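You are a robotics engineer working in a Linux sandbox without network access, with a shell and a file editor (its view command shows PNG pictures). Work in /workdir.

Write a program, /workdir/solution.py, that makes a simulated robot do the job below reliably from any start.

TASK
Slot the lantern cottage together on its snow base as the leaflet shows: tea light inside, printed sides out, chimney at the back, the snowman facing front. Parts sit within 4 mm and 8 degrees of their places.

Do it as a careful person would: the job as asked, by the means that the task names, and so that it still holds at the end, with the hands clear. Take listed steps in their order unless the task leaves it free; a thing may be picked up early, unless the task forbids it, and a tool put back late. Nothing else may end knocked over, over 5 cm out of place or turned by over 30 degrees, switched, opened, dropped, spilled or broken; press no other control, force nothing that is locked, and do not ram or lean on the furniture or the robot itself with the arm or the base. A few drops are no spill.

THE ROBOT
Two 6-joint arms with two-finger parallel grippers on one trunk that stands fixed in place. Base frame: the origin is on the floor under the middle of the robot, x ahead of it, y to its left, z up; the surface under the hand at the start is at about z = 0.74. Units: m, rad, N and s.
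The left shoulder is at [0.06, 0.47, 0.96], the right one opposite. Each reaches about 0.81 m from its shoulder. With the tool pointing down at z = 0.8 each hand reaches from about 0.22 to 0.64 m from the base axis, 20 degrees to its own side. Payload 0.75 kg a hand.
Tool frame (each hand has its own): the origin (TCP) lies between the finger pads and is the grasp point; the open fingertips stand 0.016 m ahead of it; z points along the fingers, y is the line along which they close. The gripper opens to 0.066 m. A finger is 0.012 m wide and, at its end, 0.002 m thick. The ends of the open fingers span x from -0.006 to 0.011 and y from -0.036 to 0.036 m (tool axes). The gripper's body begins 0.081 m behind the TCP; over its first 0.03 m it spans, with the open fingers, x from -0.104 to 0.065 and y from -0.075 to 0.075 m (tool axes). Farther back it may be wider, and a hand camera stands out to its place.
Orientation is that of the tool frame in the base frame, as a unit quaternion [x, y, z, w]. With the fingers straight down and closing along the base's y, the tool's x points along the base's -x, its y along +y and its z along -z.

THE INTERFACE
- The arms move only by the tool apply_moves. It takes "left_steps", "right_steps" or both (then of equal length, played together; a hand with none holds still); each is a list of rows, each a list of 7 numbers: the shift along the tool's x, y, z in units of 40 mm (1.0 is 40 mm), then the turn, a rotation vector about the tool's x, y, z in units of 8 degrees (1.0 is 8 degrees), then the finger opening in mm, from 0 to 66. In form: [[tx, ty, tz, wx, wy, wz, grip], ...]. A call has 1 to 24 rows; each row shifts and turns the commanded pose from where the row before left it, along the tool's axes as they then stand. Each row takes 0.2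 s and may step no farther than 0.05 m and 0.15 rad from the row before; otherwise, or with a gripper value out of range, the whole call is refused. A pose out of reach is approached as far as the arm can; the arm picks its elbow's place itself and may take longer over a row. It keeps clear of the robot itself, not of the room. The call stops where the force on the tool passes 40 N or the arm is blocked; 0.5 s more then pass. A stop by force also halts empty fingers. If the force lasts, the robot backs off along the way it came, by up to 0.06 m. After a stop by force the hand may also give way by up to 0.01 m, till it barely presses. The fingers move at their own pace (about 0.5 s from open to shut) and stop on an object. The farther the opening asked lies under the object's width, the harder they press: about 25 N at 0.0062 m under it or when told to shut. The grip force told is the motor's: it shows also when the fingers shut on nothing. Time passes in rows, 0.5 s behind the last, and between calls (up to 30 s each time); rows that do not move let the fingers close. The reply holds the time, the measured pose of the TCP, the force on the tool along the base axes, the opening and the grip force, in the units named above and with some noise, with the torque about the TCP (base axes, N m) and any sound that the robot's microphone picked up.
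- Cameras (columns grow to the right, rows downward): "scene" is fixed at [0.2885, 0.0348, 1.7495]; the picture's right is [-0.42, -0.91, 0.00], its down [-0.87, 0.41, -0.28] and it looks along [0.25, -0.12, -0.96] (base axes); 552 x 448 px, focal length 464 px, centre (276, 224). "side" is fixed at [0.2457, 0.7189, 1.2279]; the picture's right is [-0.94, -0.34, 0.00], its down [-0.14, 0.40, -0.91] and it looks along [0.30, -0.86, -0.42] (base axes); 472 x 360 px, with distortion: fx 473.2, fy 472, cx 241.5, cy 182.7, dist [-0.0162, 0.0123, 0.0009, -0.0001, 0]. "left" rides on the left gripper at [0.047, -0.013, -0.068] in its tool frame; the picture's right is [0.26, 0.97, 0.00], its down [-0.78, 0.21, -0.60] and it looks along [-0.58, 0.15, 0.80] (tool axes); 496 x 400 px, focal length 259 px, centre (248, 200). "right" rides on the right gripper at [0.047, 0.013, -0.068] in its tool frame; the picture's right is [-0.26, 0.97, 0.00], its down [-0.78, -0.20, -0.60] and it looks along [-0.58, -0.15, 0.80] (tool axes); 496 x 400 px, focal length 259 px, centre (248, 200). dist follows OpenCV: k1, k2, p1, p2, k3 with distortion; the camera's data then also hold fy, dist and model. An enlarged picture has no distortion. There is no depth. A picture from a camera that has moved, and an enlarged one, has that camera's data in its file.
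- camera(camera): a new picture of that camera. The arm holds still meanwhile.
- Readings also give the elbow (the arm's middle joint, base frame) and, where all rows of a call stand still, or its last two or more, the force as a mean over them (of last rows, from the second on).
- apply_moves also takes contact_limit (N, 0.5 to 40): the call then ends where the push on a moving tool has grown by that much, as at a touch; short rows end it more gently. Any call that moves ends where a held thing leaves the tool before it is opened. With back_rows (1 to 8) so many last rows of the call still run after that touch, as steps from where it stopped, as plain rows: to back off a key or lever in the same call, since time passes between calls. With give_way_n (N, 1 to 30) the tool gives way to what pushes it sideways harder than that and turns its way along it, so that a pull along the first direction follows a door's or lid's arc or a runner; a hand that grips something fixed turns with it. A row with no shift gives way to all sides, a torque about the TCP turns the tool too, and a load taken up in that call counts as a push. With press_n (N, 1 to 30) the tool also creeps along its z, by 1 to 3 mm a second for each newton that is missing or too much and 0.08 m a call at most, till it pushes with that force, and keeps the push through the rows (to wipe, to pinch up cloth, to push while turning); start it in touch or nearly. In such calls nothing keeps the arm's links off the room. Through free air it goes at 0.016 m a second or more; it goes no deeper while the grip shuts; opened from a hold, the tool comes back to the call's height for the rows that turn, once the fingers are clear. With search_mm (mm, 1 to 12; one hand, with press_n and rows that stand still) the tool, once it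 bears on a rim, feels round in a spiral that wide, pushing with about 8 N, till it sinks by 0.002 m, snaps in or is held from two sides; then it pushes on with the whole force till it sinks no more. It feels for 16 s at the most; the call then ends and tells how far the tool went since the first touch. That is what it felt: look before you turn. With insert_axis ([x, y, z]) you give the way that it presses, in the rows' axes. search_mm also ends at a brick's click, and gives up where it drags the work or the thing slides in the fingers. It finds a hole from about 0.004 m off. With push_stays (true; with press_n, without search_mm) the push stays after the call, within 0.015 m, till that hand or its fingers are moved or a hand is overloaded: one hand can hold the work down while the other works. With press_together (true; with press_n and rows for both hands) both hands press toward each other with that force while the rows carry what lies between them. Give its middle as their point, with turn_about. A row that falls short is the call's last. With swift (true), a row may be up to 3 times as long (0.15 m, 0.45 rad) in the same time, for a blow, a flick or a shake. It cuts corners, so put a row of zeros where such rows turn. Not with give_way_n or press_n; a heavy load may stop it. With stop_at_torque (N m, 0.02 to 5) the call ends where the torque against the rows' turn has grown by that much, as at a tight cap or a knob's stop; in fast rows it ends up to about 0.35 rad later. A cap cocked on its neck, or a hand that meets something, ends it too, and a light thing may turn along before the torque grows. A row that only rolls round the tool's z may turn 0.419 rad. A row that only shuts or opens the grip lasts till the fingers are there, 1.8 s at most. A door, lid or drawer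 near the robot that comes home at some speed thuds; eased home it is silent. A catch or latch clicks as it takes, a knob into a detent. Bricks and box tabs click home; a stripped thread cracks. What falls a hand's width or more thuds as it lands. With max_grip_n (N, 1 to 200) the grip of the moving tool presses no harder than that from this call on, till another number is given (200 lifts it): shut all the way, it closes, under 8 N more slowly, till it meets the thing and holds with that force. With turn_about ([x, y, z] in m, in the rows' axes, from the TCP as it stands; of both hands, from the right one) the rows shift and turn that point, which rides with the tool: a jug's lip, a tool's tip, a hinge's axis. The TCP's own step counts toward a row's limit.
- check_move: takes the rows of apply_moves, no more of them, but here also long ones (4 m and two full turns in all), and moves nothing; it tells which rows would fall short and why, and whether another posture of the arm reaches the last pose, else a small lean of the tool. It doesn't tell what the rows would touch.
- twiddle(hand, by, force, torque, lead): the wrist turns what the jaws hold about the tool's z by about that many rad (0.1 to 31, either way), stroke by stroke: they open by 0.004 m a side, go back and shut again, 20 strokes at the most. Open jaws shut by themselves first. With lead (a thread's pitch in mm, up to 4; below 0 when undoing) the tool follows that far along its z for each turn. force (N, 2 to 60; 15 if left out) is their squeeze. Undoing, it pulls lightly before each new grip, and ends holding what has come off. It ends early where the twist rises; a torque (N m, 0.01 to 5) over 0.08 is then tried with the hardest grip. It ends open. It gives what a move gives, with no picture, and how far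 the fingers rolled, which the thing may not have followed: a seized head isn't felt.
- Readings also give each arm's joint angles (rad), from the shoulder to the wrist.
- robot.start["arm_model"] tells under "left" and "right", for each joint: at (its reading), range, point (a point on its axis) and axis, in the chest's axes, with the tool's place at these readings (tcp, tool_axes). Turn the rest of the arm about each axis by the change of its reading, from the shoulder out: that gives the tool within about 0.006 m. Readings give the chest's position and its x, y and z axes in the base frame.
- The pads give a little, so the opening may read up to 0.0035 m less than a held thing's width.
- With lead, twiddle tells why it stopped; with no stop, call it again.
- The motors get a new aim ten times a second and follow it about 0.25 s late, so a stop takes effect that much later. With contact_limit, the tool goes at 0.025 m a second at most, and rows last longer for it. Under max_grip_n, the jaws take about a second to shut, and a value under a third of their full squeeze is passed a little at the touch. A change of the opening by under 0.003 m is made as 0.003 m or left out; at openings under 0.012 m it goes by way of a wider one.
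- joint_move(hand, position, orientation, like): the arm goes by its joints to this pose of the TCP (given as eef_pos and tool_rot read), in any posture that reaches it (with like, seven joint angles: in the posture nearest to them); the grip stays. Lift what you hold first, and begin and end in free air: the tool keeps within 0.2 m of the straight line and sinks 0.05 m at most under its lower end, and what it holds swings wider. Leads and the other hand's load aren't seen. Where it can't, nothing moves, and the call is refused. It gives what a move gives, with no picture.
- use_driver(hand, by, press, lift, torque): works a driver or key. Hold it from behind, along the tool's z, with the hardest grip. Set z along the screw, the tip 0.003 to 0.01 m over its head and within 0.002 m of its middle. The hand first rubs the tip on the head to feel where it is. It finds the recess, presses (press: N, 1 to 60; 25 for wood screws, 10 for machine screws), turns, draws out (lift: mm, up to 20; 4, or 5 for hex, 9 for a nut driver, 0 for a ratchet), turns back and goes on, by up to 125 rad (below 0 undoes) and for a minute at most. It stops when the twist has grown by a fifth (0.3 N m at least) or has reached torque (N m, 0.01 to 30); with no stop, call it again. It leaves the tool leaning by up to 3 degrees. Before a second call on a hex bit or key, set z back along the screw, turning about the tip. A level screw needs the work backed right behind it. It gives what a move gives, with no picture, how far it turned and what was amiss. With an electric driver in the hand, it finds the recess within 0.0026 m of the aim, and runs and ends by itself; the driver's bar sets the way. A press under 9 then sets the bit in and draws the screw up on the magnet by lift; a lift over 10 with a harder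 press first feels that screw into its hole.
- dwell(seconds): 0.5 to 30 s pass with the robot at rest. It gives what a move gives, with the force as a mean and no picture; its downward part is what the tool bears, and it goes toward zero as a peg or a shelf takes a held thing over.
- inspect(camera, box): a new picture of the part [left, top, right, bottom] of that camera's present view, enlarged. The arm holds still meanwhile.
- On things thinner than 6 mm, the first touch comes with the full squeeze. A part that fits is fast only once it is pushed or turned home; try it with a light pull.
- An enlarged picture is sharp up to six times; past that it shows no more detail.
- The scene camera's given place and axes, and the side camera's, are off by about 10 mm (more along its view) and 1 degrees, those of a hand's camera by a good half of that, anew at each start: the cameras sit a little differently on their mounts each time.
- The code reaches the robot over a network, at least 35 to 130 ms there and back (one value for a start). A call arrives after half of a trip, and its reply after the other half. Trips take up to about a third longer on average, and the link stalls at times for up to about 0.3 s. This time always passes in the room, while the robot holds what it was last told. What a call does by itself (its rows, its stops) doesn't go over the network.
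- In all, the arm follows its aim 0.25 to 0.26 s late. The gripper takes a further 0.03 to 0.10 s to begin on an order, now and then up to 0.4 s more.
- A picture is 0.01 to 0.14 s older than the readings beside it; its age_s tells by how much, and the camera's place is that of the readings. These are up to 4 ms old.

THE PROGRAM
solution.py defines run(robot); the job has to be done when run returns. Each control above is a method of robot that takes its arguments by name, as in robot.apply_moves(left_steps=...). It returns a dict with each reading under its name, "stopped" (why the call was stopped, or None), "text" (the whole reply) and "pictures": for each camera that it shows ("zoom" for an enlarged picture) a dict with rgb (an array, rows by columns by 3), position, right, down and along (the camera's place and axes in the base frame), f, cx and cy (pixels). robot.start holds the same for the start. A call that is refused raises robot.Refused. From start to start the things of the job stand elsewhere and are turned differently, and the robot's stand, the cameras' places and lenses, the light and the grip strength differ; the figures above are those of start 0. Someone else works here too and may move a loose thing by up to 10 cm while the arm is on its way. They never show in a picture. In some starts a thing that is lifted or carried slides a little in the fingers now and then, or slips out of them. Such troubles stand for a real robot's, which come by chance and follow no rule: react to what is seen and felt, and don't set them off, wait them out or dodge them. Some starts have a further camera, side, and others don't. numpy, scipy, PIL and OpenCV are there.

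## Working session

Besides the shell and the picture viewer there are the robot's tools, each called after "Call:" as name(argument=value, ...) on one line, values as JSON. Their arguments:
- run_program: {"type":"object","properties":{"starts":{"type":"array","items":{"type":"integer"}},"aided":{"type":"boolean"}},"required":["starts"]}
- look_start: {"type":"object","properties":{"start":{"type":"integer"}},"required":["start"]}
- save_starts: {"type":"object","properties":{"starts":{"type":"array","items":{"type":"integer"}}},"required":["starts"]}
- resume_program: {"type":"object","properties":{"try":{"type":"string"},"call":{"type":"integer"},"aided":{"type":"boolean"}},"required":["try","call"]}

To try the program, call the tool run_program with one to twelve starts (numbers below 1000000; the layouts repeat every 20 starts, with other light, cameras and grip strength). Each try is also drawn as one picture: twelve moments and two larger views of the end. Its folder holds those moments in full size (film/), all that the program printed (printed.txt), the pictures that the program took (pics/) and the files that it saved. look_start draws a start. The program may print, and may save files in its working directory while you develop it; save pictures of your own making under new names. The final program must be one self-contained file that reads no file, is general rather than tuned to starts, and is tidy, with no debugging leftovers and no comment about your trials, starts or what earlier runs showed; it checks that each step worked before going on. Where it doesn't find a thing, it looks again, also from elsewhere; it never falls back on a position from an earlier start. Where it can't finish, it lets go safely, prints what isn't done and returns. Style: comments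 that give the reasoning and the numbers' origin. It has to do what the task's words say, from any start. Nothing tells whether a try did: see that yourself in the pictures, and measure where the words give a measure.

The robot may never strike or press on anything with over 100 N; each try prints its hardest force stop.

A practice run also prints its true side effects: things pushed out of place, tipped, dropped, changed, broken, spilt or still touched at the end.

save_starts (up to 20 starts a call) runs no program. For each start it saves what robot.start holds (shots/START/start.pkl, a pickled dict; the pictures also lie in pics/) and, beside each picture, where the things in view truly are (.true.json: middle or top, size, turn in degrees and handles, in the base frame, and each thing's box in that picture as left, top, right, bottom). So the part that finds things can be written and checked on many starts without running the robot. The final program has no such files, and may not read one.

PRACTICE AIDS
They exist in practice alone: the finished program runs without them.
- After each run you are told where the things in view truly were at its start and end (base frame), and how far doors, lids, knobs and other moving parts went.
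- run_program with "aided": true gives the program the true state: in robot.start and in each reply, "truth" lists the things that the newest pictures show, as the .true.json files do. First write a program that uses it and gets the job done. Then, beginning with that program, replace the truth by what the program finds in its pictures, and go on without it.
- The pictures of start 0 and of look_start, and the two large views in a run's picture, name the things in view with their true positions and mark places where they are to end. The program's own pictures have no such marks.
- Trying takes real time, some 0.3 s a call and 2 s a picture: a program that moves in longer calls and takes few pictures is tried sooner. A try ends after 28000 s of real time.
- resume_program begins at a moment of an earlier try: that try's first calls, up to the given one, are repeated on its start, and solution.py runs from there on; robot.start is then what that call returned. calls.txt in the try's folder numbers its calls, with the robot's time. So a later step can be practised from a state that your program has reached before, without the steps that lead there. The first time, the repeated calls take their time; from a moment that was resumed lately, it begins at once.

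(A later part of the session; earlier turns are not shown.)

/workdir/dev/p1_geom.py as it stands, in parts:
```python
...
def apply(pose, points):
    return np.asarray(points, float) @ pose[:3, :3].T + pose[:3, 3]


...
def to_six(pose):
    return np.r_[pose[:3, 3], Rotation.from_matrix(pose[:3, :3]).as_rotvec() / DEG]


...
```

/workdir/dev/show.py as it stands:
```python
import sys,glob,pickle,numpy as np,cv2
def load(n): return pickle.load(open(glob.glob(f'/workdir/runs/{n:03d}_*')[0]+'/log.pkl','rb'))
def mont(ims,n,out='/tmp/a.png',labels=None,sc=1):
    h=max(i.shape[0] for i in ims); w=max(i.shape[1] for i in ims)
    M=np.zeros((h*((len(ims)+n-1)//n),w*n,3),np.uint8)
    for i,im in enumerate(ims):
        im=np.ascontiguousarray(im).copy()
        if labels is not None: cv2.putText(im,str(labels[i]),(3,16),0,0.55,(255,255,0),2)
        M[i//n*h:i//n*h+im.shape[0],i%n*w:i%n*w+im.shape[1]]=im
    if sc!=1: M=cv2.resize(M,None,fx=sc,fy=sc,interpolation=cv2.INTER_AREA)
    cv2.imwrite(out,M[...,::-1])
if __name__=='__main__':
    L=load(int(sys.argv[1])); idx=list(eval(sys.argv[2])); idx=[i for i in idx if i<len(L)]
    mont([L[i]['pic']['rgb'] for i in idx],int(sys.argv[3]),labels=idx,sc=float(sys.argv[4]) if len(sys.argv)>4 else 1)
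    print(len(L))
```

```bash
cd /workdir; cat dev/p9_job.py dev/hooks.py dev/mock.py dev/mk.sh dev/ov.py dev/ed.py dev/dv.py; nproc
```

```text
# ---------------------------------------------------------------------------------------------
# The job. Neither arm reaches both its racks and the far slots with the tool upright, so the
# board is slid toward the arm at work, and back to its place at the end.
# ---------------------------------------------------------------------------------------------

HOUSE = ("tea light", "door gable", "back gable", "right wall", "left wall", "roof", "chimney")
GARDEN = ("tall fir foot", "short fir foot", "tall fir top", "short fir top", "snowman", "fence")
LOOSE = {"roof": (-110, 230), "tea light": (-110, 170), "chimney": (-135, -80)}  # where to look first


class Job:
    def __init__(self, robot, board):
        self.rig = Rig(robot, board)
        self.scene = Scene(self.rig)
        self.hands, self.parts = Hands(self.scene), self.scene.parts
        self.home = None  # where the board was found

    def survey(self):
        """Calibrates both cameras, and finds the board's exact place and the loose parts."""
        for name, spot in LOOSE.items():
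            self.parts[name].pose = shift(*spot)
        for arm, spot in ((self.rig.left, (-125, 190)), (self.rig.right, (-135, -110))):
            for height in (250, 200):
                self.hands.view(spot, height, [arm])
                if self.scene.calibrate(arm):
                    break
            else:
                raise Trouble(f"the {arm.side} fingers aren't seen")
            picture = self.scene.look(arm).picture
            if arm is self.rig.left:
                for name in ("roof", "tea light"):
                    self.scene.search(picture, arm, self.parts[name])
        self.home = self.rig.reckoner.board.copy()
        for name in LOOSE:
            if not self.parts[name].known:
                self.hands.find(self.parts[name])

    def free_places(self, part):
        """Sets of poses in which a loose part can be put down on the board, the nearest first."""
        tree, lean = self.scene.obstacles([part]), part.pose[2, 2]
        # Upright parts stay so. An upturned chimney is let go tipped over so far that it falls on its side.
        rest = part.grounded(turn(Y_AXIS, 0 if lean > 0.7 else 90 if lean > -0.7 else 110))
        spots = itertools.product((-120, -105, -90), range(-290, 291, 20))
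        for x, y in sorted(spots, key=lambda spot: np.linalg.norm(spot - part.pose[:2, 3])):
            poses = [shift(x, y) @ turn(Z_AXIS, yaw) @ rest @ turn(Z_AXIS, roll)
                     for yaw in range(0, 360, 90) for roll in range(0, 360, 90 if lean < 0.7 else 360)]
            yield [pose for pose in poses if on_board(apply(pose, part.corners), -8).all()
                   and room(tree, pose, part.shape.points()) > 16]

    def gather(self, part):
        """Brings a loose part that touches the table or stands on its head onto the board, to ride along."""
        for _ in range(5):
            if not part.known:
                self.hands.find(part)
            if apply(part.pose, part.corners)[:, 2].min() > -4 and part.pose[2, 2] > -0.7:
                return
            world = apply(self.rig.reckoner.board, part.pose[:3, 3])
            arms = sorted(self.rig.arms, key=lambda arm: np.linalg.norm(arm.link.shoulder - world))
            plans = ((arm, self.hands.choose(arm, part, poses, 40))
                     for poses in self.free_places(part) if poses for arm in arms)
            arm, (grip, target) = next((plan for plan in plans if plan[1]), (None, (None, None)))
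            if arm is None:
                raise Trouble(f"no hand can put the {part.name} on the board")
            try:
                self.hands.take(arm, part, grip)
                self.hands.set_down(arm, part, target)
            except Lost:
                self.give_up_hold(arm, part)
            part.known = False
        raise Trouble(f"the {part.name} doesn't stay on the board")

    def give_up_hold(self, arm, part):
        if part.parent is arm.hand:
            arm.set_grip(part.opening)
            part.attach(None)
        part.known = False

    def bring_board(self, arm, names, height):
        """Slides the board as little as will let the arm carry these parts at this height of its tool."""
        parts = [self.parts[name] for name in names if not self.parts[name].placed]
        spots = np.array([pose[:3, 3] for part in parts for pose in (part.pose, part.footing() @ part.goals[0])])
        reach = np.sqrt(STRETCH ** 2 - (BOARD_Z + height + 200 - arm.link.shoulder[2]) ** 2) - 8

        def excess(board):
            return np.linalg.norm((apply(board, spots) - arm.link.shoulder)[:, :2], axis=1).max() - reach

        if excess(self.rig.reckoner.board) > 4:
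            # The leaflet stands just behind the board, which may overhang the table's front by a fifth.
            places = [shift(-pull, aside) @ self.home for pull in range(20, 116, 5) for aside in range(-240, 251, 5)
                      if pull == 20 or self.home[0, 3] - pull >= 395]
            self.hands.slide(min(places, key=lambda place: 50 * max(excess(place), 0)
                                 + np.linalg.norm(place[:2, 3] - self.home[:2, 3])))

    def install(self, arm, part):
        for _ in range(4):
            if part.rests:
                self.gather(part)
            plan = self.hands.choose(arm, part, [part.support.world() @ goal for goal in part.goals], part.gates[0] + 25)
            if plan is None:
                raise Trouble(f"the {arm.side} arm can't bring the {part.name} to its place")
            try:
                self.hands.take(arm, part, plan[0])
                self.hands.seat(arm, part, plan[1], part.gates)
            except Lost:
                if not part.rests:
                    raise
                self.give_up_hold(arm, part)
                continue
            if self.sits(arm, part):
                return
        raise Trouble(f"the {part.name} doesn't stay in its place")

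    def sits(self, arm, part):
        """Looks whether a part is in its place, well within the task's 4 mm and 8 degrees."""
        fit = self.scene.look(arm, {part: [1, 1, 1, 1.5, 2, 1.5]})
        error = part.error()
        part.placed = (fit.support([part])[0] > 0.4 and np.linalg.norm(error[:3]) < 3.3
                       and np.linalg.norm(error[3:] * [1, 1, part.name != "tea light"]) < 6)
        return part.placed

    def work(self):
        self.survey()
        for name in LOOSE:
            self.gather(self.parts[name])
        for arm, names, height in ((self.rig.left, HOUSE, 190), (self.rig.right, GARDEN, 240)):
            self.bring_board(arm, names, height)
            for name in names:
                self.install(arm, self.parts[name])

    def finish(self):
        # A little short of where it lay, so that it can't run into the leaflet's stand.
        self.hands.slide(shift(-15) @ self.home)
        for arm in self.rig.arms:
            self.hands.park(arm)


def run(robot):
    job = Job(robot, find_board(robot.start["pictures"].values()))
    job.work()
    job.finish()

# ===== development hooks =====
import pickle, copy, traceback, time, os, builtins
np.set_printoptions(precision=1,suppress=True,linewidth=200)
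TIMES={}; LOG=[]; CALLS=[0]; NOW=[0]; TR=[]; BRIEF=[]; JOB=[None]; TRUTH=[None]
def tr(*a): TR.append(' '.join(map(str,a)))
def brief(*a): tr('***',*a); BRIEF.append(f'c{CALLS[0]} '+' '.join(map(str,a)))
def _overlay(pic,fit):
    im=np.ascontiguousarray(pic.rgb).copy()
    for m in fit.matches:
        if m[0] is pic:
            uv=pic.traced(*m[1:4])[1]; miss=fit.misses(*m[:5])[2]
            for u,e,s in zip(uv,miss,m[5]):
                cv2.circle(im,tuple(np.rint(u).astype(int)),1,(0,255,0) if abs(e)<1.5 and s>.25 else (255,0,255),-1)
    return im
def _state(scene):
    return dict(reck=copy.deepcopy(scene.reckoner.__dict__),base=scene.base.pose.copy(),
      parts={n:(p.pose.copy(),p.parent.name if p.parent else None,p.known,p.placed,p.spread.copy()) for n,p in scene.parts.items()},
      arms={a.side:dict(joints=a.joints.copy(),hand=a.hand.pose.copy(),mount=a.camera.pose.copy(),opening=a.opening,aim=a.aim.copy(),sag=a.sag.copy(),grip=a.grip,reading=a.reading.copy()) for a in scene.rig.arms})
_Fit=Fit; LAST=[None]
class Fit(_Fit):
    def __init__(s,*a,**k): _Fit.__init__(s,*a,**k); LAST[0]=s
def _log(scene,arm,picture,st,im,**k):
    LOG.append(dict(side=arm.side,pic=dict(rgb=picture.rgb,f=picture.f,cx=picture.centre[0]+.5,cy=picture.centre[1]+.5),state=st,after=_state(scene),overlay=im,call=CALLS[0],truth=TRUTH[0],home=JOB[0].home if JOB[0] else None,**k)); return len(LOG)-1
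_reg=Scene.register
def _register(self,arm,picture,parts=None,*a,**k):
    st=_state(self); before={p:p.pose.copy() for p in [arm.hand,self.base,*(parts or {})]}
    fit=_reg(self,arm,picture,parts,*a,**k); f=fit or LAST[0]
    i=_log(self,arm,picture,st,_overlay(picture,f),parts={p.name:s for p,s in (parts or {}).items()},ok=bool(fit))
    fx=[b for b in self.things() if b not in (parts or {}) and not b.rides_on(arm.hand)]
    tr(f'  #{i} c{CALLS[0]} {arm.side[0]} z{picture.f/259.2:.1f}','ok' if fit else 'FAIL','%.2f/%d'%f.support(fx),'dh',to_six(inverse(before[arm.hand])@arm.hand.pose),*[x for p in (parts or {}) for x in(p.name,'%.2f/%d'%f.support([p]),to_six(inverse(before[p])@p.pose))])
    if not fit: brief('regfail',i)
    return fit
Scene.register=_register
_search=Scene.search
def _search2(self,picture,arm,part):
    st=_state(self); r=_search(self,picture,arm,part); im=np.ascontiguousarray(picture.rgb).copy()
    if r:
        for b,pl,w,s in picture.marks(self.bodies(arm),4):
            if b is part:
                for u in picture.traced(b,pl,w)[1]: cv2.circle(im,tuple(np.rint(u).astype(int)),1,(255,255,0),-1)
    i=_log(self,arm,picture,st,im); tr(f'  #{i} c{CALLS[0]} search',part.name,r,apply(part.pose,part.middle),part.pose[:3,2].round(2).tolist(),round(heading(part.pose[:3,0]))); return r
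Scene.search=_search2
def _trace(cls,name,show=lambda s,a,r:'',before=None):
    old=getattr(cls,name)
    def new(self,*a,**k):
        if before: tr(f'{name} c{CALLS[0]} t{NOW[0]:.0f}',before(self,a))
        try: r=old(self,*a,**k)
        except Trouble as e:
            if not hasattr(e,'told'): e.told=1; brief(name,'TROUBLE',e)
            raise
        if show: tr(f'  {name} c{CALLS[0]}',show(self,a,r))
        return r
    setattr(cls,name,new)
_trace(Arm,'settle',lambda s,a,r:f'{r} miss {a[1]-apply(s.hand.pose,a[0])}')
_trace(Arm,'sink',lambda s,a,r:f'{a[1]:.1f} -> {apply(s.hand.pose,a[0])} F {s.force}')
_trace(Arm,'set_grip',lambda s,a,r:f'{s.side[0]} {a[0]} -> {s.opening:.1f}')
_trace(Hands,'travel',lambda s,a,r:f'{a[0].side[0]} to {a[1][:3,3]} err {gap_between(a[1],a[0].hand.pose)} t{NOW[0]:.0f}')
_trace(Hands,'take',None,lambda s,a:a[1].name+' lean %.0f'%(np.arccos(-(a[1].world()@a[2])[2,2])/DEG))
_trace(Hands,'seat',None,lambda s,a:a[1].name+f' {a[2][:3,3]}')
_trace(Hands,'set_down',None,lambda s,a:a[1].name+f' {a[2][:3,3]}')
_trace(Hands,'let_go',None,lambda s,a:f'err {a[1].error()}')
_trace(Hands,'find',None,lambda s,a:a[0].name)
_trace(Hands,'slide',lambda s,a,r:f'board {to_six(s.rig.reckoner.board)}',lambda s,a:f'{to_six(a[0])}')
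_trace(Scene,'calibrate',lambda s,a,r:f'{r} {a[0].camera.pose[:3,3]}')
_trace(Job,'sits',lambda s,a,r:f'{a[1].name} {r} {a[1].error()}')
_init=Job.__init__
def _init2(s,*a): _init(s,*a); JOB[0]=s; tr('board',to_six(s.rig.reckoner.board))
Job.__init__=_init2
class Counted:
    def __init__(s,robot): s._r=robot; s.start=robot.start; s.Refused=robot.Refused
    def __getattr__(s,n):
        f=getattr(s._r,n)
        def g(**k):
            CALLS[0]+=1; t=time.time(); r=f(**k); TIMES[n]=TIMES.get(n,0)+time.time()-t; NOW[0]=r.get('t',NOW[0])
            if r.get('truth'): TRUTH[0]=r['truth']
            if r.get('stopped'): brief('STOPPED',r['stopped'])
            snd=[l for l in r['text'].split('\n') if 'sound' in l.lower() or 'heard' in l.lower()]
            if snd: brief('SOUND',snd)
            return r
        return g
_run=run
def run(robot):
    t=time.time(); t0=time.process_time()
    try: _run(Counted(robot))
    except Exception as e: tr(traceback.format_exc()); brief('EXC',repr(e))
    pickle.dump(LOG,open('log.pkl','wb')); open('trace.txt','w').write('\n'.join(TR)+'\n')
    print('; '.join(BRIEF)[-600:])
    print('placed',sum(p.placed for p in JOB[0].parts.values()),'real',int(time.time()-t),'cpu',int(time.process_time()-t0),'calls',CALLS[0],'pics',len(LOG))
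import sys,os,json,glob,pickle
src=open('/workdir/solution.py').read(); exec(compile(src,'solution.py','exec'))
BASES={0:(570,-40),1:(420,-40),2:(470,-90),3:(520,-40),7:(520,-140),10:(470,-140),13:(520,-40),18:(520,-40),14:(470,-90),16:(470,-90),15:(520,-90),17:(570,-40),19:(420,-90)}
def CUR(): return [l for l in ['- - - -']+TR if l[:4] in('take','seat','slid','set_','- - ')][-1].split(' ',3)[3][:14]
class Refused(Exception): pass
class Mock:
    Refused=Refused
    def __init__(s,i):
        s.start=pickle.load(open(f'/workdir/shots/{i}/start.pkl','rb')); s.start.pop('truth',None); b=BASES.get(i,(470,-40)); s.t=0
        s.rig=Rig(s,shift(*b,750)); s.sc=Scene(s.rig); P=s.sc.parts; T={}; s.worst={}
        for f in glob.glob(f'/workdir/shots/{i}/pics/*.true.json'):
            for t in json.load(open(f))['things']: T[t['name']]=t
        for n,m in(('battery tea light','tea light'),('snowy roof','roof'),('chimney','chimney')):
            t=T[n]; p=P[m]; p.known=True; c=np.array(t['centre'])*1000-[*b,750]; rot=turn(Z_AXIS,t['yaw']+90)
            if m=='roof': rot=turn(Y_AXIS,-t['tilt'])@rot
            if m=='chimney': rot=turn(Z_AXIS,{11:90,18:-14}.get(i,t['yaw']))@turn(Y_AXIS,{11:-90,18:-108}.get(i,t['tilt']))
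            p.pose=shift(*c)@rot@shift(*-p.middle)
        s.aq={a:a.joints.copy() for a in s.rig.arms}; s.holding=None
    def reply(s):
        r=dict(t=s.t,stopped=None,text='')
        for a in s.rig.arms:
            T=a.link.forward(a.joints)[0]; q=np.zeros(7); q[a.link.used]=a.joints*DEG
            r.update({a.side+'_eef_pos':T[:3,3]/1000,a.side+'_tool_rot':Rotation.from_matrix(T[:3,:3]).as_quat(),a.side+'_joint angles':q,a.side+'_opening':a.opening/1000,a.side+'_contact_force':[0,0,0]})
        return r
    def apply_moves(s,left_steps=None,right_steps=None):
        n=len(left_steps or right_steps); assert 1<=n<=24; s.t+=.2*n+.6; P=s.sc.parts
        old={a:a.link.forward(a.joints)[0] for a in s.rig.arms}; sliding=all(12<a.opening<17 and a.grip==0 for a in s.rig.arms)
        for a,rows in zip(s.rig.arms,(left_steps,right_steps)):
            held=[p for p in P.values() if p.parent is a.hand]; tree=s.sc.obstacles(held) if rows else None
            for row in rows or []:
                six=np.multiply(row[:6],[40,40,40,8,8,8]); assert np.linalg.norm(six[:3])<=50 and np.linalg.norm(six[3:])<=8.59,six
                a.aim=a.aim@to_pose(six); q=a.link.solve(a.aim,s.aq[a]); assert q is not None,'unreachable'
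                assert ((q>a.link.limits[:,0])&(q<a.link.limits[:,1])).all(),q
                s.aq[a]=q; a.joints=np.clip(a.joints,q-a.sag-FRICTION,q-a.sag+FRICTION); a.hand.pose=s.rig.reckoner.hand_at(a,a.joints); a.grip=row[6]
                if not sliding:
                    w=min(room(tree,a.hand.pose,a.wrist.shape.points()),headroom(a.hand.pose,a.wrist.shape.points()))
                    if w<12: s.worst[CUR()]=min(s.worst.get(CUR(),99),int(w))
            if not rows or sliding and a.grip==0: continue
            if a.grip>0:
                for p in held:
                    p.attach(None)
                    e=p.error()
                    if np.abs(e[:3]).max()<4: p.pose=shift(z=max(e[2],0))@p.pose
                    elif p.name=='chimney' and -.7<p.pose[2,2]<-.1: p.pose=shift(*p.pose[:2,3])@p.grounded(turn(Z_AXIS,heading(p.pose[:3,2]))@turn(Y_AXIS,90))
                    elif p.rests and p.pose[2,3]<10 and on_board(p.pose[:3,3]): p.pose=p.grounded(p.pose)
                a.opening=a.grip
            elif not held:
                d={p:np.linalg.norm(apply(inverse(a.hand.pose)@p.pose,p.shape.points())-[0,0,8],axis=1).min() for p in P.values()}; p=min(d,key=d.get)
                if apply(a.hand.pose,[0,0,16])[2]<10 and p.name not in('tea light','chimney') or d[p]>14: a.opening=15
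                else: p.attach(a.hand); a.opening={'tea light':35,'chimney':11.9}.get(p.name,2.5); a.opening+=6*(p.name=='chimney')
            for sg,t in zip((1,-1),a.tips): t.pose=shift(y=sg*a.opening/2)
        if sliding:
            d=np.mean([apply(a.link.forward(a.joints)[0],[0,0,11])-apply(old[a],[0,0,11]) for a in s.rig.arms],0); s.rig.reckoner.board=shift(*d[:2])@s.rig.reckoner.board
            for a in s.rig.arms: a.hand.pose=s.rig.reckoner.hand_at(a,a.joints)
        l,r=s.rig.arms; g=np.linalg.norm(l.hand.pose[:2,3]-r.hand.pose[:2,3])
        if g<230: s.worst['hands%d'%CALLS[0]]=round(g)
        return s.reply()
    def shot(s,side,box=None):
        a=s.rig.arms[side=='right']; d=dict(s.start['pictures'][side])
        if box: z=496/(box[2]-box[0]); d.update(f=d['f']*z,cx=(d['cx']-box[0])*z,cy=(d['cy']-box[1])*z)
        ids,o,p,c=Picture(d,a.camera).draw(s.sc.bodies(a)); d['rgb']=c[ids].clip(0,255).astype('u1'); return d
    def camera(s,camera): return dict(text='',pictures={camera:s.shot(camera)})
    def inspect(s,camera,box): return dict(text='',pictures={'zoom':s.shot(camera,box)})
i=int(sys.argv[1]); os.makedirs(f'/workdir/runs/mock{i}_',exist_ok=True); os.chdir(f'/workdir/runs/mock{i}_'); m=Mock(i); run(m)
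print('layout',i,'sim',int(m.t),'close',m.worst,'maxerr',np.max([np.abs(p.error()) for p in m.sc.parts.values()],0),[l.split('[')[1][:16] for l in TR if l.startswith('slide')])
#!/bin/bash
cd /workdir; cat dev/p[1-8]_*.py ${1:-dev/p9_job.py} dev/hooks.py > solution.py; python3 -c "import solution"
import sys,glob,pickle; sys.path.insert(0,'/workdir/dev')
from show import mont
d=sorted(glob.glob('/workdir/runs/'+sys.argv[1]+'*'))[0]; L=pickle.load(open(d+'/log.pkl','rb')); idx=[i for i in eval(sys.argv[2]) if i<len(L)]
raw=len(sys.argv)>5
mont([L[i]['pic']['rgb'] if raw else L[i]['overlay'] for i in idx],int(sys.argv[3]),labels=idx,sc=float(sys.argv[4]) if len(sys.argv)>4 else 1)
def sub(f,a,b):
    f='/workdir/dev/'+f; s=open(f).read(); assert s.count(a)==1,(f,a,s.count(a)); open(f,'w').write(s.replace(a,b))
def cut(f,a,b,new):
    """replace from a up to (not including) b; b None: to the end"""
    f='/workdir/dev/'+f; s=open(f).read(); assert s.count(a)==1,(f,a,s.count(a)); i=s.index(a); j=len(s) if b is None else s.index(b,i+1); open(f,'w').write(s[:i]+new+s[j:])
import sys,glob,pickle,time,os
D='/workdir/dev/'; sys.path.insert(0,D)
for f in sorted(glob.glob(D+'p[1-9]_*.py')): exec(compile(open(f).read(),f,'exec'))
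from show import load,mont
np.set_printoptions(precision=2,suppress=True,linewidth=170)
def campose(p):
    return squared_up(frame(np.c_[p['right'],p['down'],p['along']],np.array(p['position'])*1000))
def overlay(pic,bodies,fit=None,up=1):
    im=cv2.resize(pic.rgb,None,fx=up,fy=up,interpolation=cv2.INTER_CUBIC)
    if fit is None:
        for b,place,way,step in pic.marks(bodies,3):
            for u in pic.traced(b,place,way)[1]:
                u=np.rint((u+.5)*up-.5).astype(int); im[u[1],u[0]]=(255,0,255) if up==1 else (255,255,0)
    else:
        for m in fit.matches:
            if m[0] is pic:
                uv=pic.traced(*m[1:4])[1]; miss=fit.misses(*m[:5])[2]
                for u,e,s in zip(uv,miss,m[5]):
                    cv2.circle(im,tuple(np.rint((u+.5)*up-.5).astype(int)),1,(0,255,0) if abs(e)<1.5 and s>.25 else (255,0,255),-1)
    return im
def synth(pic,bodies):
    ids,o,p,c=pic.draw(bodies); return c[ids].clip(0,255).astype('u1')
def rectify(pic,P,a0,a1,b0,b1,sc=6,grid=10,gain=1.0,shape=None):
    """plane: P's y (to the left) and z (up), at P's x=0"""
    a,b=np.meshgrid(np.arange(a1,a0,-1/sc),np.arange(b1,b0,-1/sc))
    uv=pic.project(apply(P,np.stack([0*a,a,b],-1))).astype('f4')
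    im=cv2.remap(pic.rgb,uv,None,cv2.INTER_CUBIC)
    im=(255*(im/255.)**(1/gain)).astype('u1')
    o=im.copy()
    for k in range(int(np.ceil(a0/grid))*grid,int(a1)+1,grid):
        x=int(round((a1-k)*sc)); cv2.line(o,(x,0),(x,9999),(255,255,255)); cv2.putText(im,str(k),(x+1,im.shape[0]-3),0,.35,(255,255,0))
    for k in range(int(np.ceil(b0/grid))*grid,int(b1)+1,grid):
        y=int(round((b1-k)*sc)); cv2.line(o,(0,y),(9999,y),(255,255,255)); cv2.putText(im,str(k),(0,y-1),0,.35,(255,255,0))
    im=cv2.addWeighted(im,.75,o,.25,0)
    if shape is not None:
        for e in shape.edges():
            if (e[:,0]<0).all(): cv2.line(im,*[tuple(np.rint(np.array([(a1-p[1])*sc,(b1-p[2])*sc])*8).astype(int)) for p in e],(255,0,255),1,cv2.LINE_AA,3)
    return im
def views(L,B):
    """group pictures by camera pose"""
    cams={}; pics=[]
    for e in L:
        p=e['pic']; key=(e['cam'],e['r']['t'] if e['cam'] in('left','right') else 0)
        if key not in cams:
            cams[key]=Node(inverse(B)@campose(p),name=e['cam']); cams[key].read=cams[key].pose.copy(); cams[key].r=e['r']; cams[key].pics=[]
        pics.append(Picture(p,cams[key])); cams[key].pics.append(pics[-1])
    return list(cams.values()),pics
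BASES={0:(570,-40),1:(420,-40),2:(470,-90),3:(520,-40),7:(520,-140),10:(470,-140),13:(520,-40),18:(520,-40),14:(470,-90),16:(470,-90),15:(520,-90),17:(570,-40),19:(420,-90)}
def base_of(i): return BASES.get(i%20,(470,-40))
2
```

```bash
cd /workdir; cat runs/022_start13/trace.txt | cut -c1-220; ls runs/022_start13; head -c 1500 runs/022_start13/calls.txt
```

```text
board [525. -50. 750.   0.   0.   0.]
  travel c1 l to [-167.  190.  250.] err [-0.9  1.6 -0.5  0.1  0.2  0.4] t2
  set_grip c2 l 66 -> 66.0
  set_grip c4 l 36 -> 36.0
  set_grip c6 l 12 -> 11.9
  calibrate c7 True [ 49.4 -12.7 -68.4]
  #0 c8 l z1.0 ok 0.77/209 dh [-1.2 -7.9 -3.   1.   2.4 -3. ]
  #1 c8 search roof True [-100.5  270.2   30. ] [-0.0, -0.0, 1.0] 0
  #2 c8 search tea light True [-103.9  165.    17. ] [-0.0, -0.0, 1.0] 0
  travel c9 r to [-177. -110.  250.] err [-0.2  1.   2.3  0.1 -0.4  0.1] t12
  set_grip c10 r 66 -> 66.0
  set_grip c12 r 36 -> 36.0
  set_grip c14 r 12 -> 11.9
  calibrate c15 True [ 47.2  21.3 -66. ]
  #3 c16 r z1.0 ok 0.78/294 dh [ 7.7 -5.4  1.5  1.1  0.2 -2. ]
find c16 t16 chimney
  travel c17 l to [-228.6  486.4  232.6] err [ 1.7 -0.4  5.1 -0.8 -1.2 -0.5] t22
  travel c18 r to [-177.  -80.  250.] err [-1.9 -0.9 -1.4 -0.3  0.2  0.1] t23
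  #4 c19 r z1.0 ok 0.84/372 dh [-0.7 -0.2  0.3 -0.  -0.1  0. ]
  #5 c20 search chimney True [-125.1  -70.2   18. ] [-0.0, -0.0, 1.0] 0
slide c20 t23 [405.9  96.5 747.8   0.   -0.1  -1. ]
  travel c21 r to [ -90. -280.   95.] err [ 3.4  1.7  1.3  0.5 -0.4 -0.2] t32
  #6 c22 r z1.0 ok 0.88/326 dh [ 5.2 -3.6 -0.3 -0.  -0.2  0. ]
  travel c24 l to [ -0.  331.   87.1] err [-3.6 -2.6 -6.5  0.4  1.  -0.2] t39
  #7 c25 l z1.0 ok 0.69/303 dh [ 1.   7.9  1.4  0.3 -1.7 -0.2]
  #8 c35 l z1.0 ok 0.70/305 dh [0.4 1.4 0.9 0.  0.1 0.1]
  #9 c36 r z1.0 ok 0.83/315 dh [ 0.   0.  -0.6  0.   0.   0.3]
  slide c36 board [401.6  93.8 750.    0.2  -0.1  -1.4]
take c36 t57 tea light lean 0
  travel c38 l to [-103.9  165.    68. ] err [ 5.6 -0.6  2.9 -0.  -1.1  0.5] t67
  #10 c39 l z1.0 ok 0.75/201 dh [ 3.1  0.  -0.1 -0.  -0.3 -0.1] tea light 0.98/49 [-1.3 -0.3  0.  -0.  -0.1  0.1]
  set_grip c41 l 0 -> 34.0
  #11 c43 l z1.0 ok 0.70/151 dh [ 0.1  0.  -0.1 -0.  -0.1  0.1] tea light 0.90/53 [-0.3  0.2 -0.2 -0.2 -0.5  0. ]
seat c43 t74 tea light [24.8  0.2 14.5]
  travel c44 l to [25.8 -0.8 53.5] err [ 0.1  1.4 -3.5  0.5  0.3  0.3] t78
  #12 c45 l z1.0 ok 0.88/191 dh [ 0.2  0.4 -1.4  0.1  0.   0.1] tea light 0.71/17 [-0.   0.  -0.1  0.   0.1  0. ]
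  #13 c47 l z2.8 ok 0.69/127 dh [-0.1  0.  -0.4  0.   0.  -0.1] tea light 0.46/33 [-0.3  0.2 -0.   0.2  0.5 -0. ]
  settle c53 False miss [-0.5  1.4 -0.5]
  sink c54 7.5 -> [26.  -2.  18.8] F [-5.5  6.4  6.5]
  sink c55 4.3 -> [26.2 -2.  18.5] F [ 2.9 -2.2 11.5]
  sink c56 4.0 -> [26.3 -2.  18. ] F [-4.7  6.1 11.8]
  #14 c58 l z2.8 ok 0.72/141 dh [-0.1  0.1 -0.   0.1  0.   0. ] tea light 0.39/28 [ 0.2 -0.1 -0.1 -1.2 -1.7 -0. ]
  settle c63 True miss [-0.5  0.   0.9]
  sink c64 6.1 -> [24.9  0.5 17.2] F [-3.   2.3  1.7]
  sink c65 2.7 -> [24.4  1.  15.3] F [-6.5  7.   4.9]
  sink c66 3.3 -> [24.7  0.7 14.7] F [-6.1  7.1  7.6]
let_go c66 t106 err [ 0.9 -0.7 -0.2  1.5  1.6  0.3]
  set_grip c68 l 48 -> 47.9
  #15 c70 l z1.0 ok 0.91/225 dh [-0.1  0.1  0.1  0.  -0.   0.1] tea light 0.95/21 [-0.   0.2  0.1 -0.1  0.4  0. ]
  sits c70 tea light True [ 0.4  0.  -0.1  0.  -0.4 -0. ]
take c70 t110 door gable lean 0
  travel c71 l to [ 80. 180. 140.] err [ 2.8 -0.5  3.  -0.5 -0.5  0.2] t113
  #16 c72 l z1.0 ok 0.87/246 dh [-0.   0.7  0.1 -0.1  0.1 -0. ] door gable 0.90/47 [-0.2 -0.  -0.  -0.  -4.1  0. ]
  settle c74 True miss [-0.4  0.1  0.2]
  set_grip c75 l 0 -> 2.0
  #17 c77 l z1.0 ok 0.85/202 dh [ 0.3  0.2 -0.1  0.   0.1 -0. ] door gable 0.55/27 [ 0.4 -0.4 -0.2 -0.2 -0.3  0. ]
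seat c77 t121 door gable [-6.1  0.4 14.5]
  travel c78 l to [ -6.2   0.2 116.6] err [ 4.8  0.   4.6 -0.1 -0.9  0.1] t126
  #18 c79 l z1.0 ok 0.90/225 dh [ 0.9 -0.2 -0.3  0.2 -0.   0. ] door gable 0.69/34 [-0.2 -0.1 -1.  -0.1 -0.1  0.4]
  #19 c81 l z2.8 ok 0.71/154 dh [ 0.   0.1  0.1  0.2 -0.1  0.2] door gable 0.65/74 [ 0.1  0.2  0.1 -0.1 -0.1  0.1]
  settle c87 False miss [ 0.6 -0.6  0.6]
  sink c88 6.4 -> [-5.   0.8 16.7] F [-1.9  2.3  8.1]
  sink c89 6.2 -> [-2.5  0.2 16.3] F [-4.8  6.5 15.3]
  sink c90 5.8 -> [-3.5  0.1  8.5] F [-3.   5.3 13.5]
  sink c91 5.5 -> [-2.3  0.1  8.3] F [-4.   5.2 18.5]
  sink c92 3.0 -> [-1.6 -0.5  8.4] F [-3.9  5.4 19.4]
  sink c93 3.0 -> [ 1.6 -1.4  8. ] F [-3.8  7.7 22. ]
let_go c93 t145 err [-7.9  0.7 -2.5  0.9  0.4 -0.7]
  set_grip c95 l 15 -> 14.6
  #20 c97 l z1.0 ok 0.79/232 dh [ 0.1 -0.3  0.1 -0.  -0.  -0. ] door gable 0.38/10 [ 0.3  0.1  0.  -0.2  0.5  0.1]
  sits c97 door gable False [-0.7 -0.7  0.   0.2 -0.5 -0.1]
take c97 t149 door gable lean 0
  travel c98 l to [ -4.9   1.  141.5] err [ 0.1 -1.   2.7 -0.2 -0.2  0.2] t151
  #21 c99 l z1.0 ok 0.76/308 dh [ 0.2  0.   0.2 -0.  -0.   0. ] door gable 0.26/9 [ 0.  -0.  -0.   0.  -0.8  0.1]
*** take TROUBLE the door gable isn't where it was
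Traceback (most recent call last):
  File "solution.py", line 1770, in run
    try: _run(Counted(robot))
         ~~~~^^^^^^^^^^^^^^^^
  File "solution.py", line 1684, in run
    job.work()
    ~~~~~~~~^^
  File "solution.py", line 1673, in work
    self.install(arm, self.parts[name])
    ~~~~~~~~~~~~^^^^^^^^^^^^^^^^^^^^^^^
  File "solution.py", line 1647, in install
    self.hands.take(arm, part, plan[0])
    ~~~~~~~~~~~~~~~^^^^^^^^^^^^^^^^^^^^
  File "solution.py", line 1733, in new
    try: r=old(self,*a,**k)
           ~~~^^^^^^^^^^^^^
  File "solution.py", line 1383, in take
    raise Lost(f"the {part.name} isn't where it was")
<run_path>.Lost: the door gable isn't where it was

*** EXC Lost("the door gable isn't where it was")
calls.txt
film
film.png
log.pkl
pics
printed.txt
solution.py
trace.txt
1 2.4 s apply_moves
2 3.4 s apply_moves
3 3.4 s camera
4 4.7 s apply_moves
5 4.7 s inspect
6 6.0 s apply_moves
7 6.0 s inspect
8 6.1 s camera
9 12.4 s apply_moves
10 13.3 s apply_moves
11 13.4 s camera
12 14.6 s apply_moves
13 14.7 s inspect
14 15.9 s apply_moves
15 15.9 s inspect
16 16.1 s camera
17 21.9 s apply_moves
18 23.3 s apply_moves
19 23.4 s camera
20 23.6 s inspect
21 32.5 s apply_moves
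22 32.6 s camera
23 36.2 s apply_moves
24 39.4 s apply_moves
25 39.5 s camera
26 42.5 s apply_moves
27 44.3 s apply_moves
28 45.9 s apply_moves
29 47.9 s apply_moves
30 49.9 s apply_moves
31 51.9 s apply_moves
32 52.9 s apply_moves
33 54.2 s apply_moves
34 56.6 s apply_moves
35 56.7 s camera
36 57.7 s camera
37 64.2 s apply_moves
38 67.2 s apply_moves
39 67.2 s camera
40 70.0 s apply_moves
41 71.8 s apply_moves
42 73.8 s apply_moves
43 73.9 s camera
44 78.4 s apply_moves
45 78.4 s camera
46 79.8 s apply_moves
47 79.9 s inspect
48 81.8 s apply_moves
49 83.4 s apply_moves
50 84.9 s apply_moves
51 86.5 s apply_moves
52 88.1 s apply_moves
53 89.8 s apply_moves
54 91.0 s apply_moves
55 92.0 s apply_moves
56 93.0 s apply_moves
57 94.3 s apply_moves
58 94.4 s inspect
59 96.1 s apply_moves
60 97.7 s apply_moves
61 99.3 s apply_moves
62 100.8 s apply_moves
63 102.4 s apply_moves
64 103.6 s apply_moves
65 104.5 s apply_moves
66 105.5 s apply_moves
67 106.5 s apply_moves
68 107.6 s apply_moves
69 109.6 s apply_moves
70 109.7 s camera
71 113.3 s apply_moves
72 113.4 s camera
73 116.2 s apply_mov
```

```bash
cd /workdir; cat runs/020_start1/trace.txt | cut -c1-200 | head -120; ls runs; ls start0 start0/pics
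```

```text
002_start1
003_start0
004_start0
005_start0
006_start1
007_start1
008_start1
009_start1
010_start2
011_start0
011_start1
012_start1
013_start1
014_start1
015_start1
016_start1
017_start1
018_start1
019_start1
020_start1
021_start11
021_start16
021_start17
021_start18
021_start2
021_start7
022_start13
022_start2
mock0_
mock11_
mock16_
mock18_
mock2_
mock7_
start0:
pics

start0/pics:
000_left.json
000_left.png
000_right.json
000_right.png
000_scene.json
000_scene.png
000_side.json
000_side.pngcat: runs/020_start1/trace.txt: No such file or directory
```

```bash
cd /workdir; cat > /tmp/t1.py <<'E'
exec(open('/workdir/dev/dv.py').read())
L=pickle.load(open('runs/022_start13/log.pkl','rb'))
for i in range(9,22):
    e=L[i]; a=e['after']; B=a['reck']['board']
    for t in e['truth'] if isinstance(e['truth'],list) else e['truth']['things']:
        for nm,key in(('door gable','door'),('tea light','tea')):
            if key in t['name']:
                p,par=a['parts'][nm][:2]
                W=p if par is None else a['arms']['left']['hand']@p
                mid=np.array([0,0,43.5 if key=='door' else 17])
                print(i,nm,par,'est',apply(B@W,mid),'true',np.array(t['centre'])*1000,t.get('tilt'),t.get('yaw'),t.get('size'), 'lean',to_six(W)[3:])
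print(L[16]['truth'][0] if isinstance(L[16]['truth'],list) else L[16]['truth'])
E
python3 /tmp/t1.py; python3 dev/ov.py 022_start13 "[16,17,18,19]" 2 1.6
```

```text
9 door gable None est [486.   271.54 807.37] true [483. 273. 807.] 4 -91.0 [0.084, 0.003, 0.105] lean [0. 0. 0.]
9 tea light None est [301.86 261.26 767.52] true [300. 262. 767.] 0 89.0 [0.036, 0.036, 0.034] lean [ 0.   -0.   -0.19]
10 door gable None est [484.7  271.23 806.47] true [483. 273. 807.] 4 -91.0 [0.084, 0.003, 0.105] lean [0. 0. 0.]
10 tea light None est [299.25 259.98 766.66] true [300. 262. 767.] 0 89.0 [0.036, 0.036, 0.034] lean [-0.01 -0.06 -0.06]
11 door gable None est [484.59 271.27 806.45] true [483. 273. 807.] 4 -91.0 [0.084, 0.003, 0.105] lean [0. 0. 0.]
11 tea light left hand est [297.32 261.07 797.05] true [299. 263. 798.] 0 89.0 [0.036, 0.036, 0.034] lean [-0.1  -0.41 -0.15]
12 door gable None est [484.5  271.27 806.8 ] true [483. 273. 807.] 4 -91.0 [0.084, 0.003, 0.105] lean [0. 0. 0.]
12 tea light left hand est [425.78  94.63 795.02] true [427.  96. 795.] 1 75.0 [0.036, 0.036, 0.034] lean [  0.43   0.44 -14.79]
13 door gable None est [484.33 271.42 806.95] true [483. 273. 807.] 4 -91.0 [0.084, 0.003, 0.105] lean [0. 0. 0.]
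13 tea light left hand est [425.53  94.11 789.76] true [427.  95. 789.] 1 74.0 [0.036, 0.036, 0.034] lean [  0.61   1.03 -15.  ]
14 door gable None est [484.3  271.5  806.92] true [483. 273. 807.] 4 -91.0 [0.084, 0.003, 0.105] lean [0. 0. 0.]
14 tea light left hand est [426.34  91.26 786.33] true [428.  92. 786.] 3 74.0 [0.036, 0.036, 0.034] lean [ -1.58  -1.91 -15.24]
15 door gable None est [484.29 271.54 806.82] true [482. 273. 807.] 4 -91.0 [0.084, 0.003, 0.105] lean [0. 0. 0.]
15 tea light None est [425.42  93.24 781.27] true [427.  94. 781.] 0 74.0 [0.036, 0.036, 0.034] lean [ -0.06   0.34 -14.9 ]
16 door gable None est [481.19 271.53 806.67] true [482. 273. 807.] 4 -91.0 [0.084, 0.003, 0.105] lean [-0.   -4.05  0.01]
16 tea light None est [425.54  93.19 781.25] true [427.  94. 781.] 0 74.0 [0.036, 0.036, 0.034] lean [ -0.06   0.34 -14.9 ]
17 door gable left hand est [478.1  272.64 831.71] true [479. 275. 832.] 4 -92.0 [0.084, 0.003, 0.105] lean [ 0.16 -4.18 -0.54]
17 tea light None est [425.48  93.11 781.12] true [427.  94. 781.] 0 74.0 [0.036, 0.036, 0.034] lean [ -0.06   0.34 -14.9 ]
18 door gable left hand est [398.67  94.67 832.75] true [401.  96. 830.] 1 -91.0 [0.084, 0.003, 0.105] lean [-0.19 -0.9   0.51]
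18 tea light None est [425.02  93.37 781.45] true [427.  94. 781.] 0 74.0 [0.036, 0.036, 0.034] lean [ -0.06   0.34 -14.9 ]
19 door gable left hand est [394.09  94.35 823.42] true [396.  95. 820.] 0 -91.0 [0.084, 0.003, 0.105] lean [0.03 0.03 0.14]
19 tea light None est [425.03  93.61 781.69] true [427.  94. 781.] 0 74.0 [0.036, 0.036, 0.034] lean [ -0.06   0.34 -14.9 ]
20 door gable None est [394.43  94.36 808.05] true [400.  94. 809.] 5 -91.0 [0.084, 0.003, 0.105] lean [-0.2   0.44  0.13]
20 tea light None est [424.95  93.49 781.7 ] true [428.  94. 781.] 0 74.0 [0.036, 0.036, 0.034] lean [ -0.06   0.34 -14.9 ]
21 door gable None est [393.75  94.34 808.12] true [400.  94. 809.] 5 -91.0 [0.084, 0.003, 0.105] lean [-0.19 -0.37  0.19]
21 tea light None est [424.88  93.5  781.77] true [428.  94. 781.] 0 74.0 [0.036, 0.036, 0.034] lean [ -0.06   0.34 -14.9 ]
{'name': 'back gable', 'centre': [0.488, 0.378, 0.807], 'size': [0.084, 0.003, 0.105], 'yaw': -91.0, 'tilt': 0, 'foot_top_z': [0.754, 0.859]}
```

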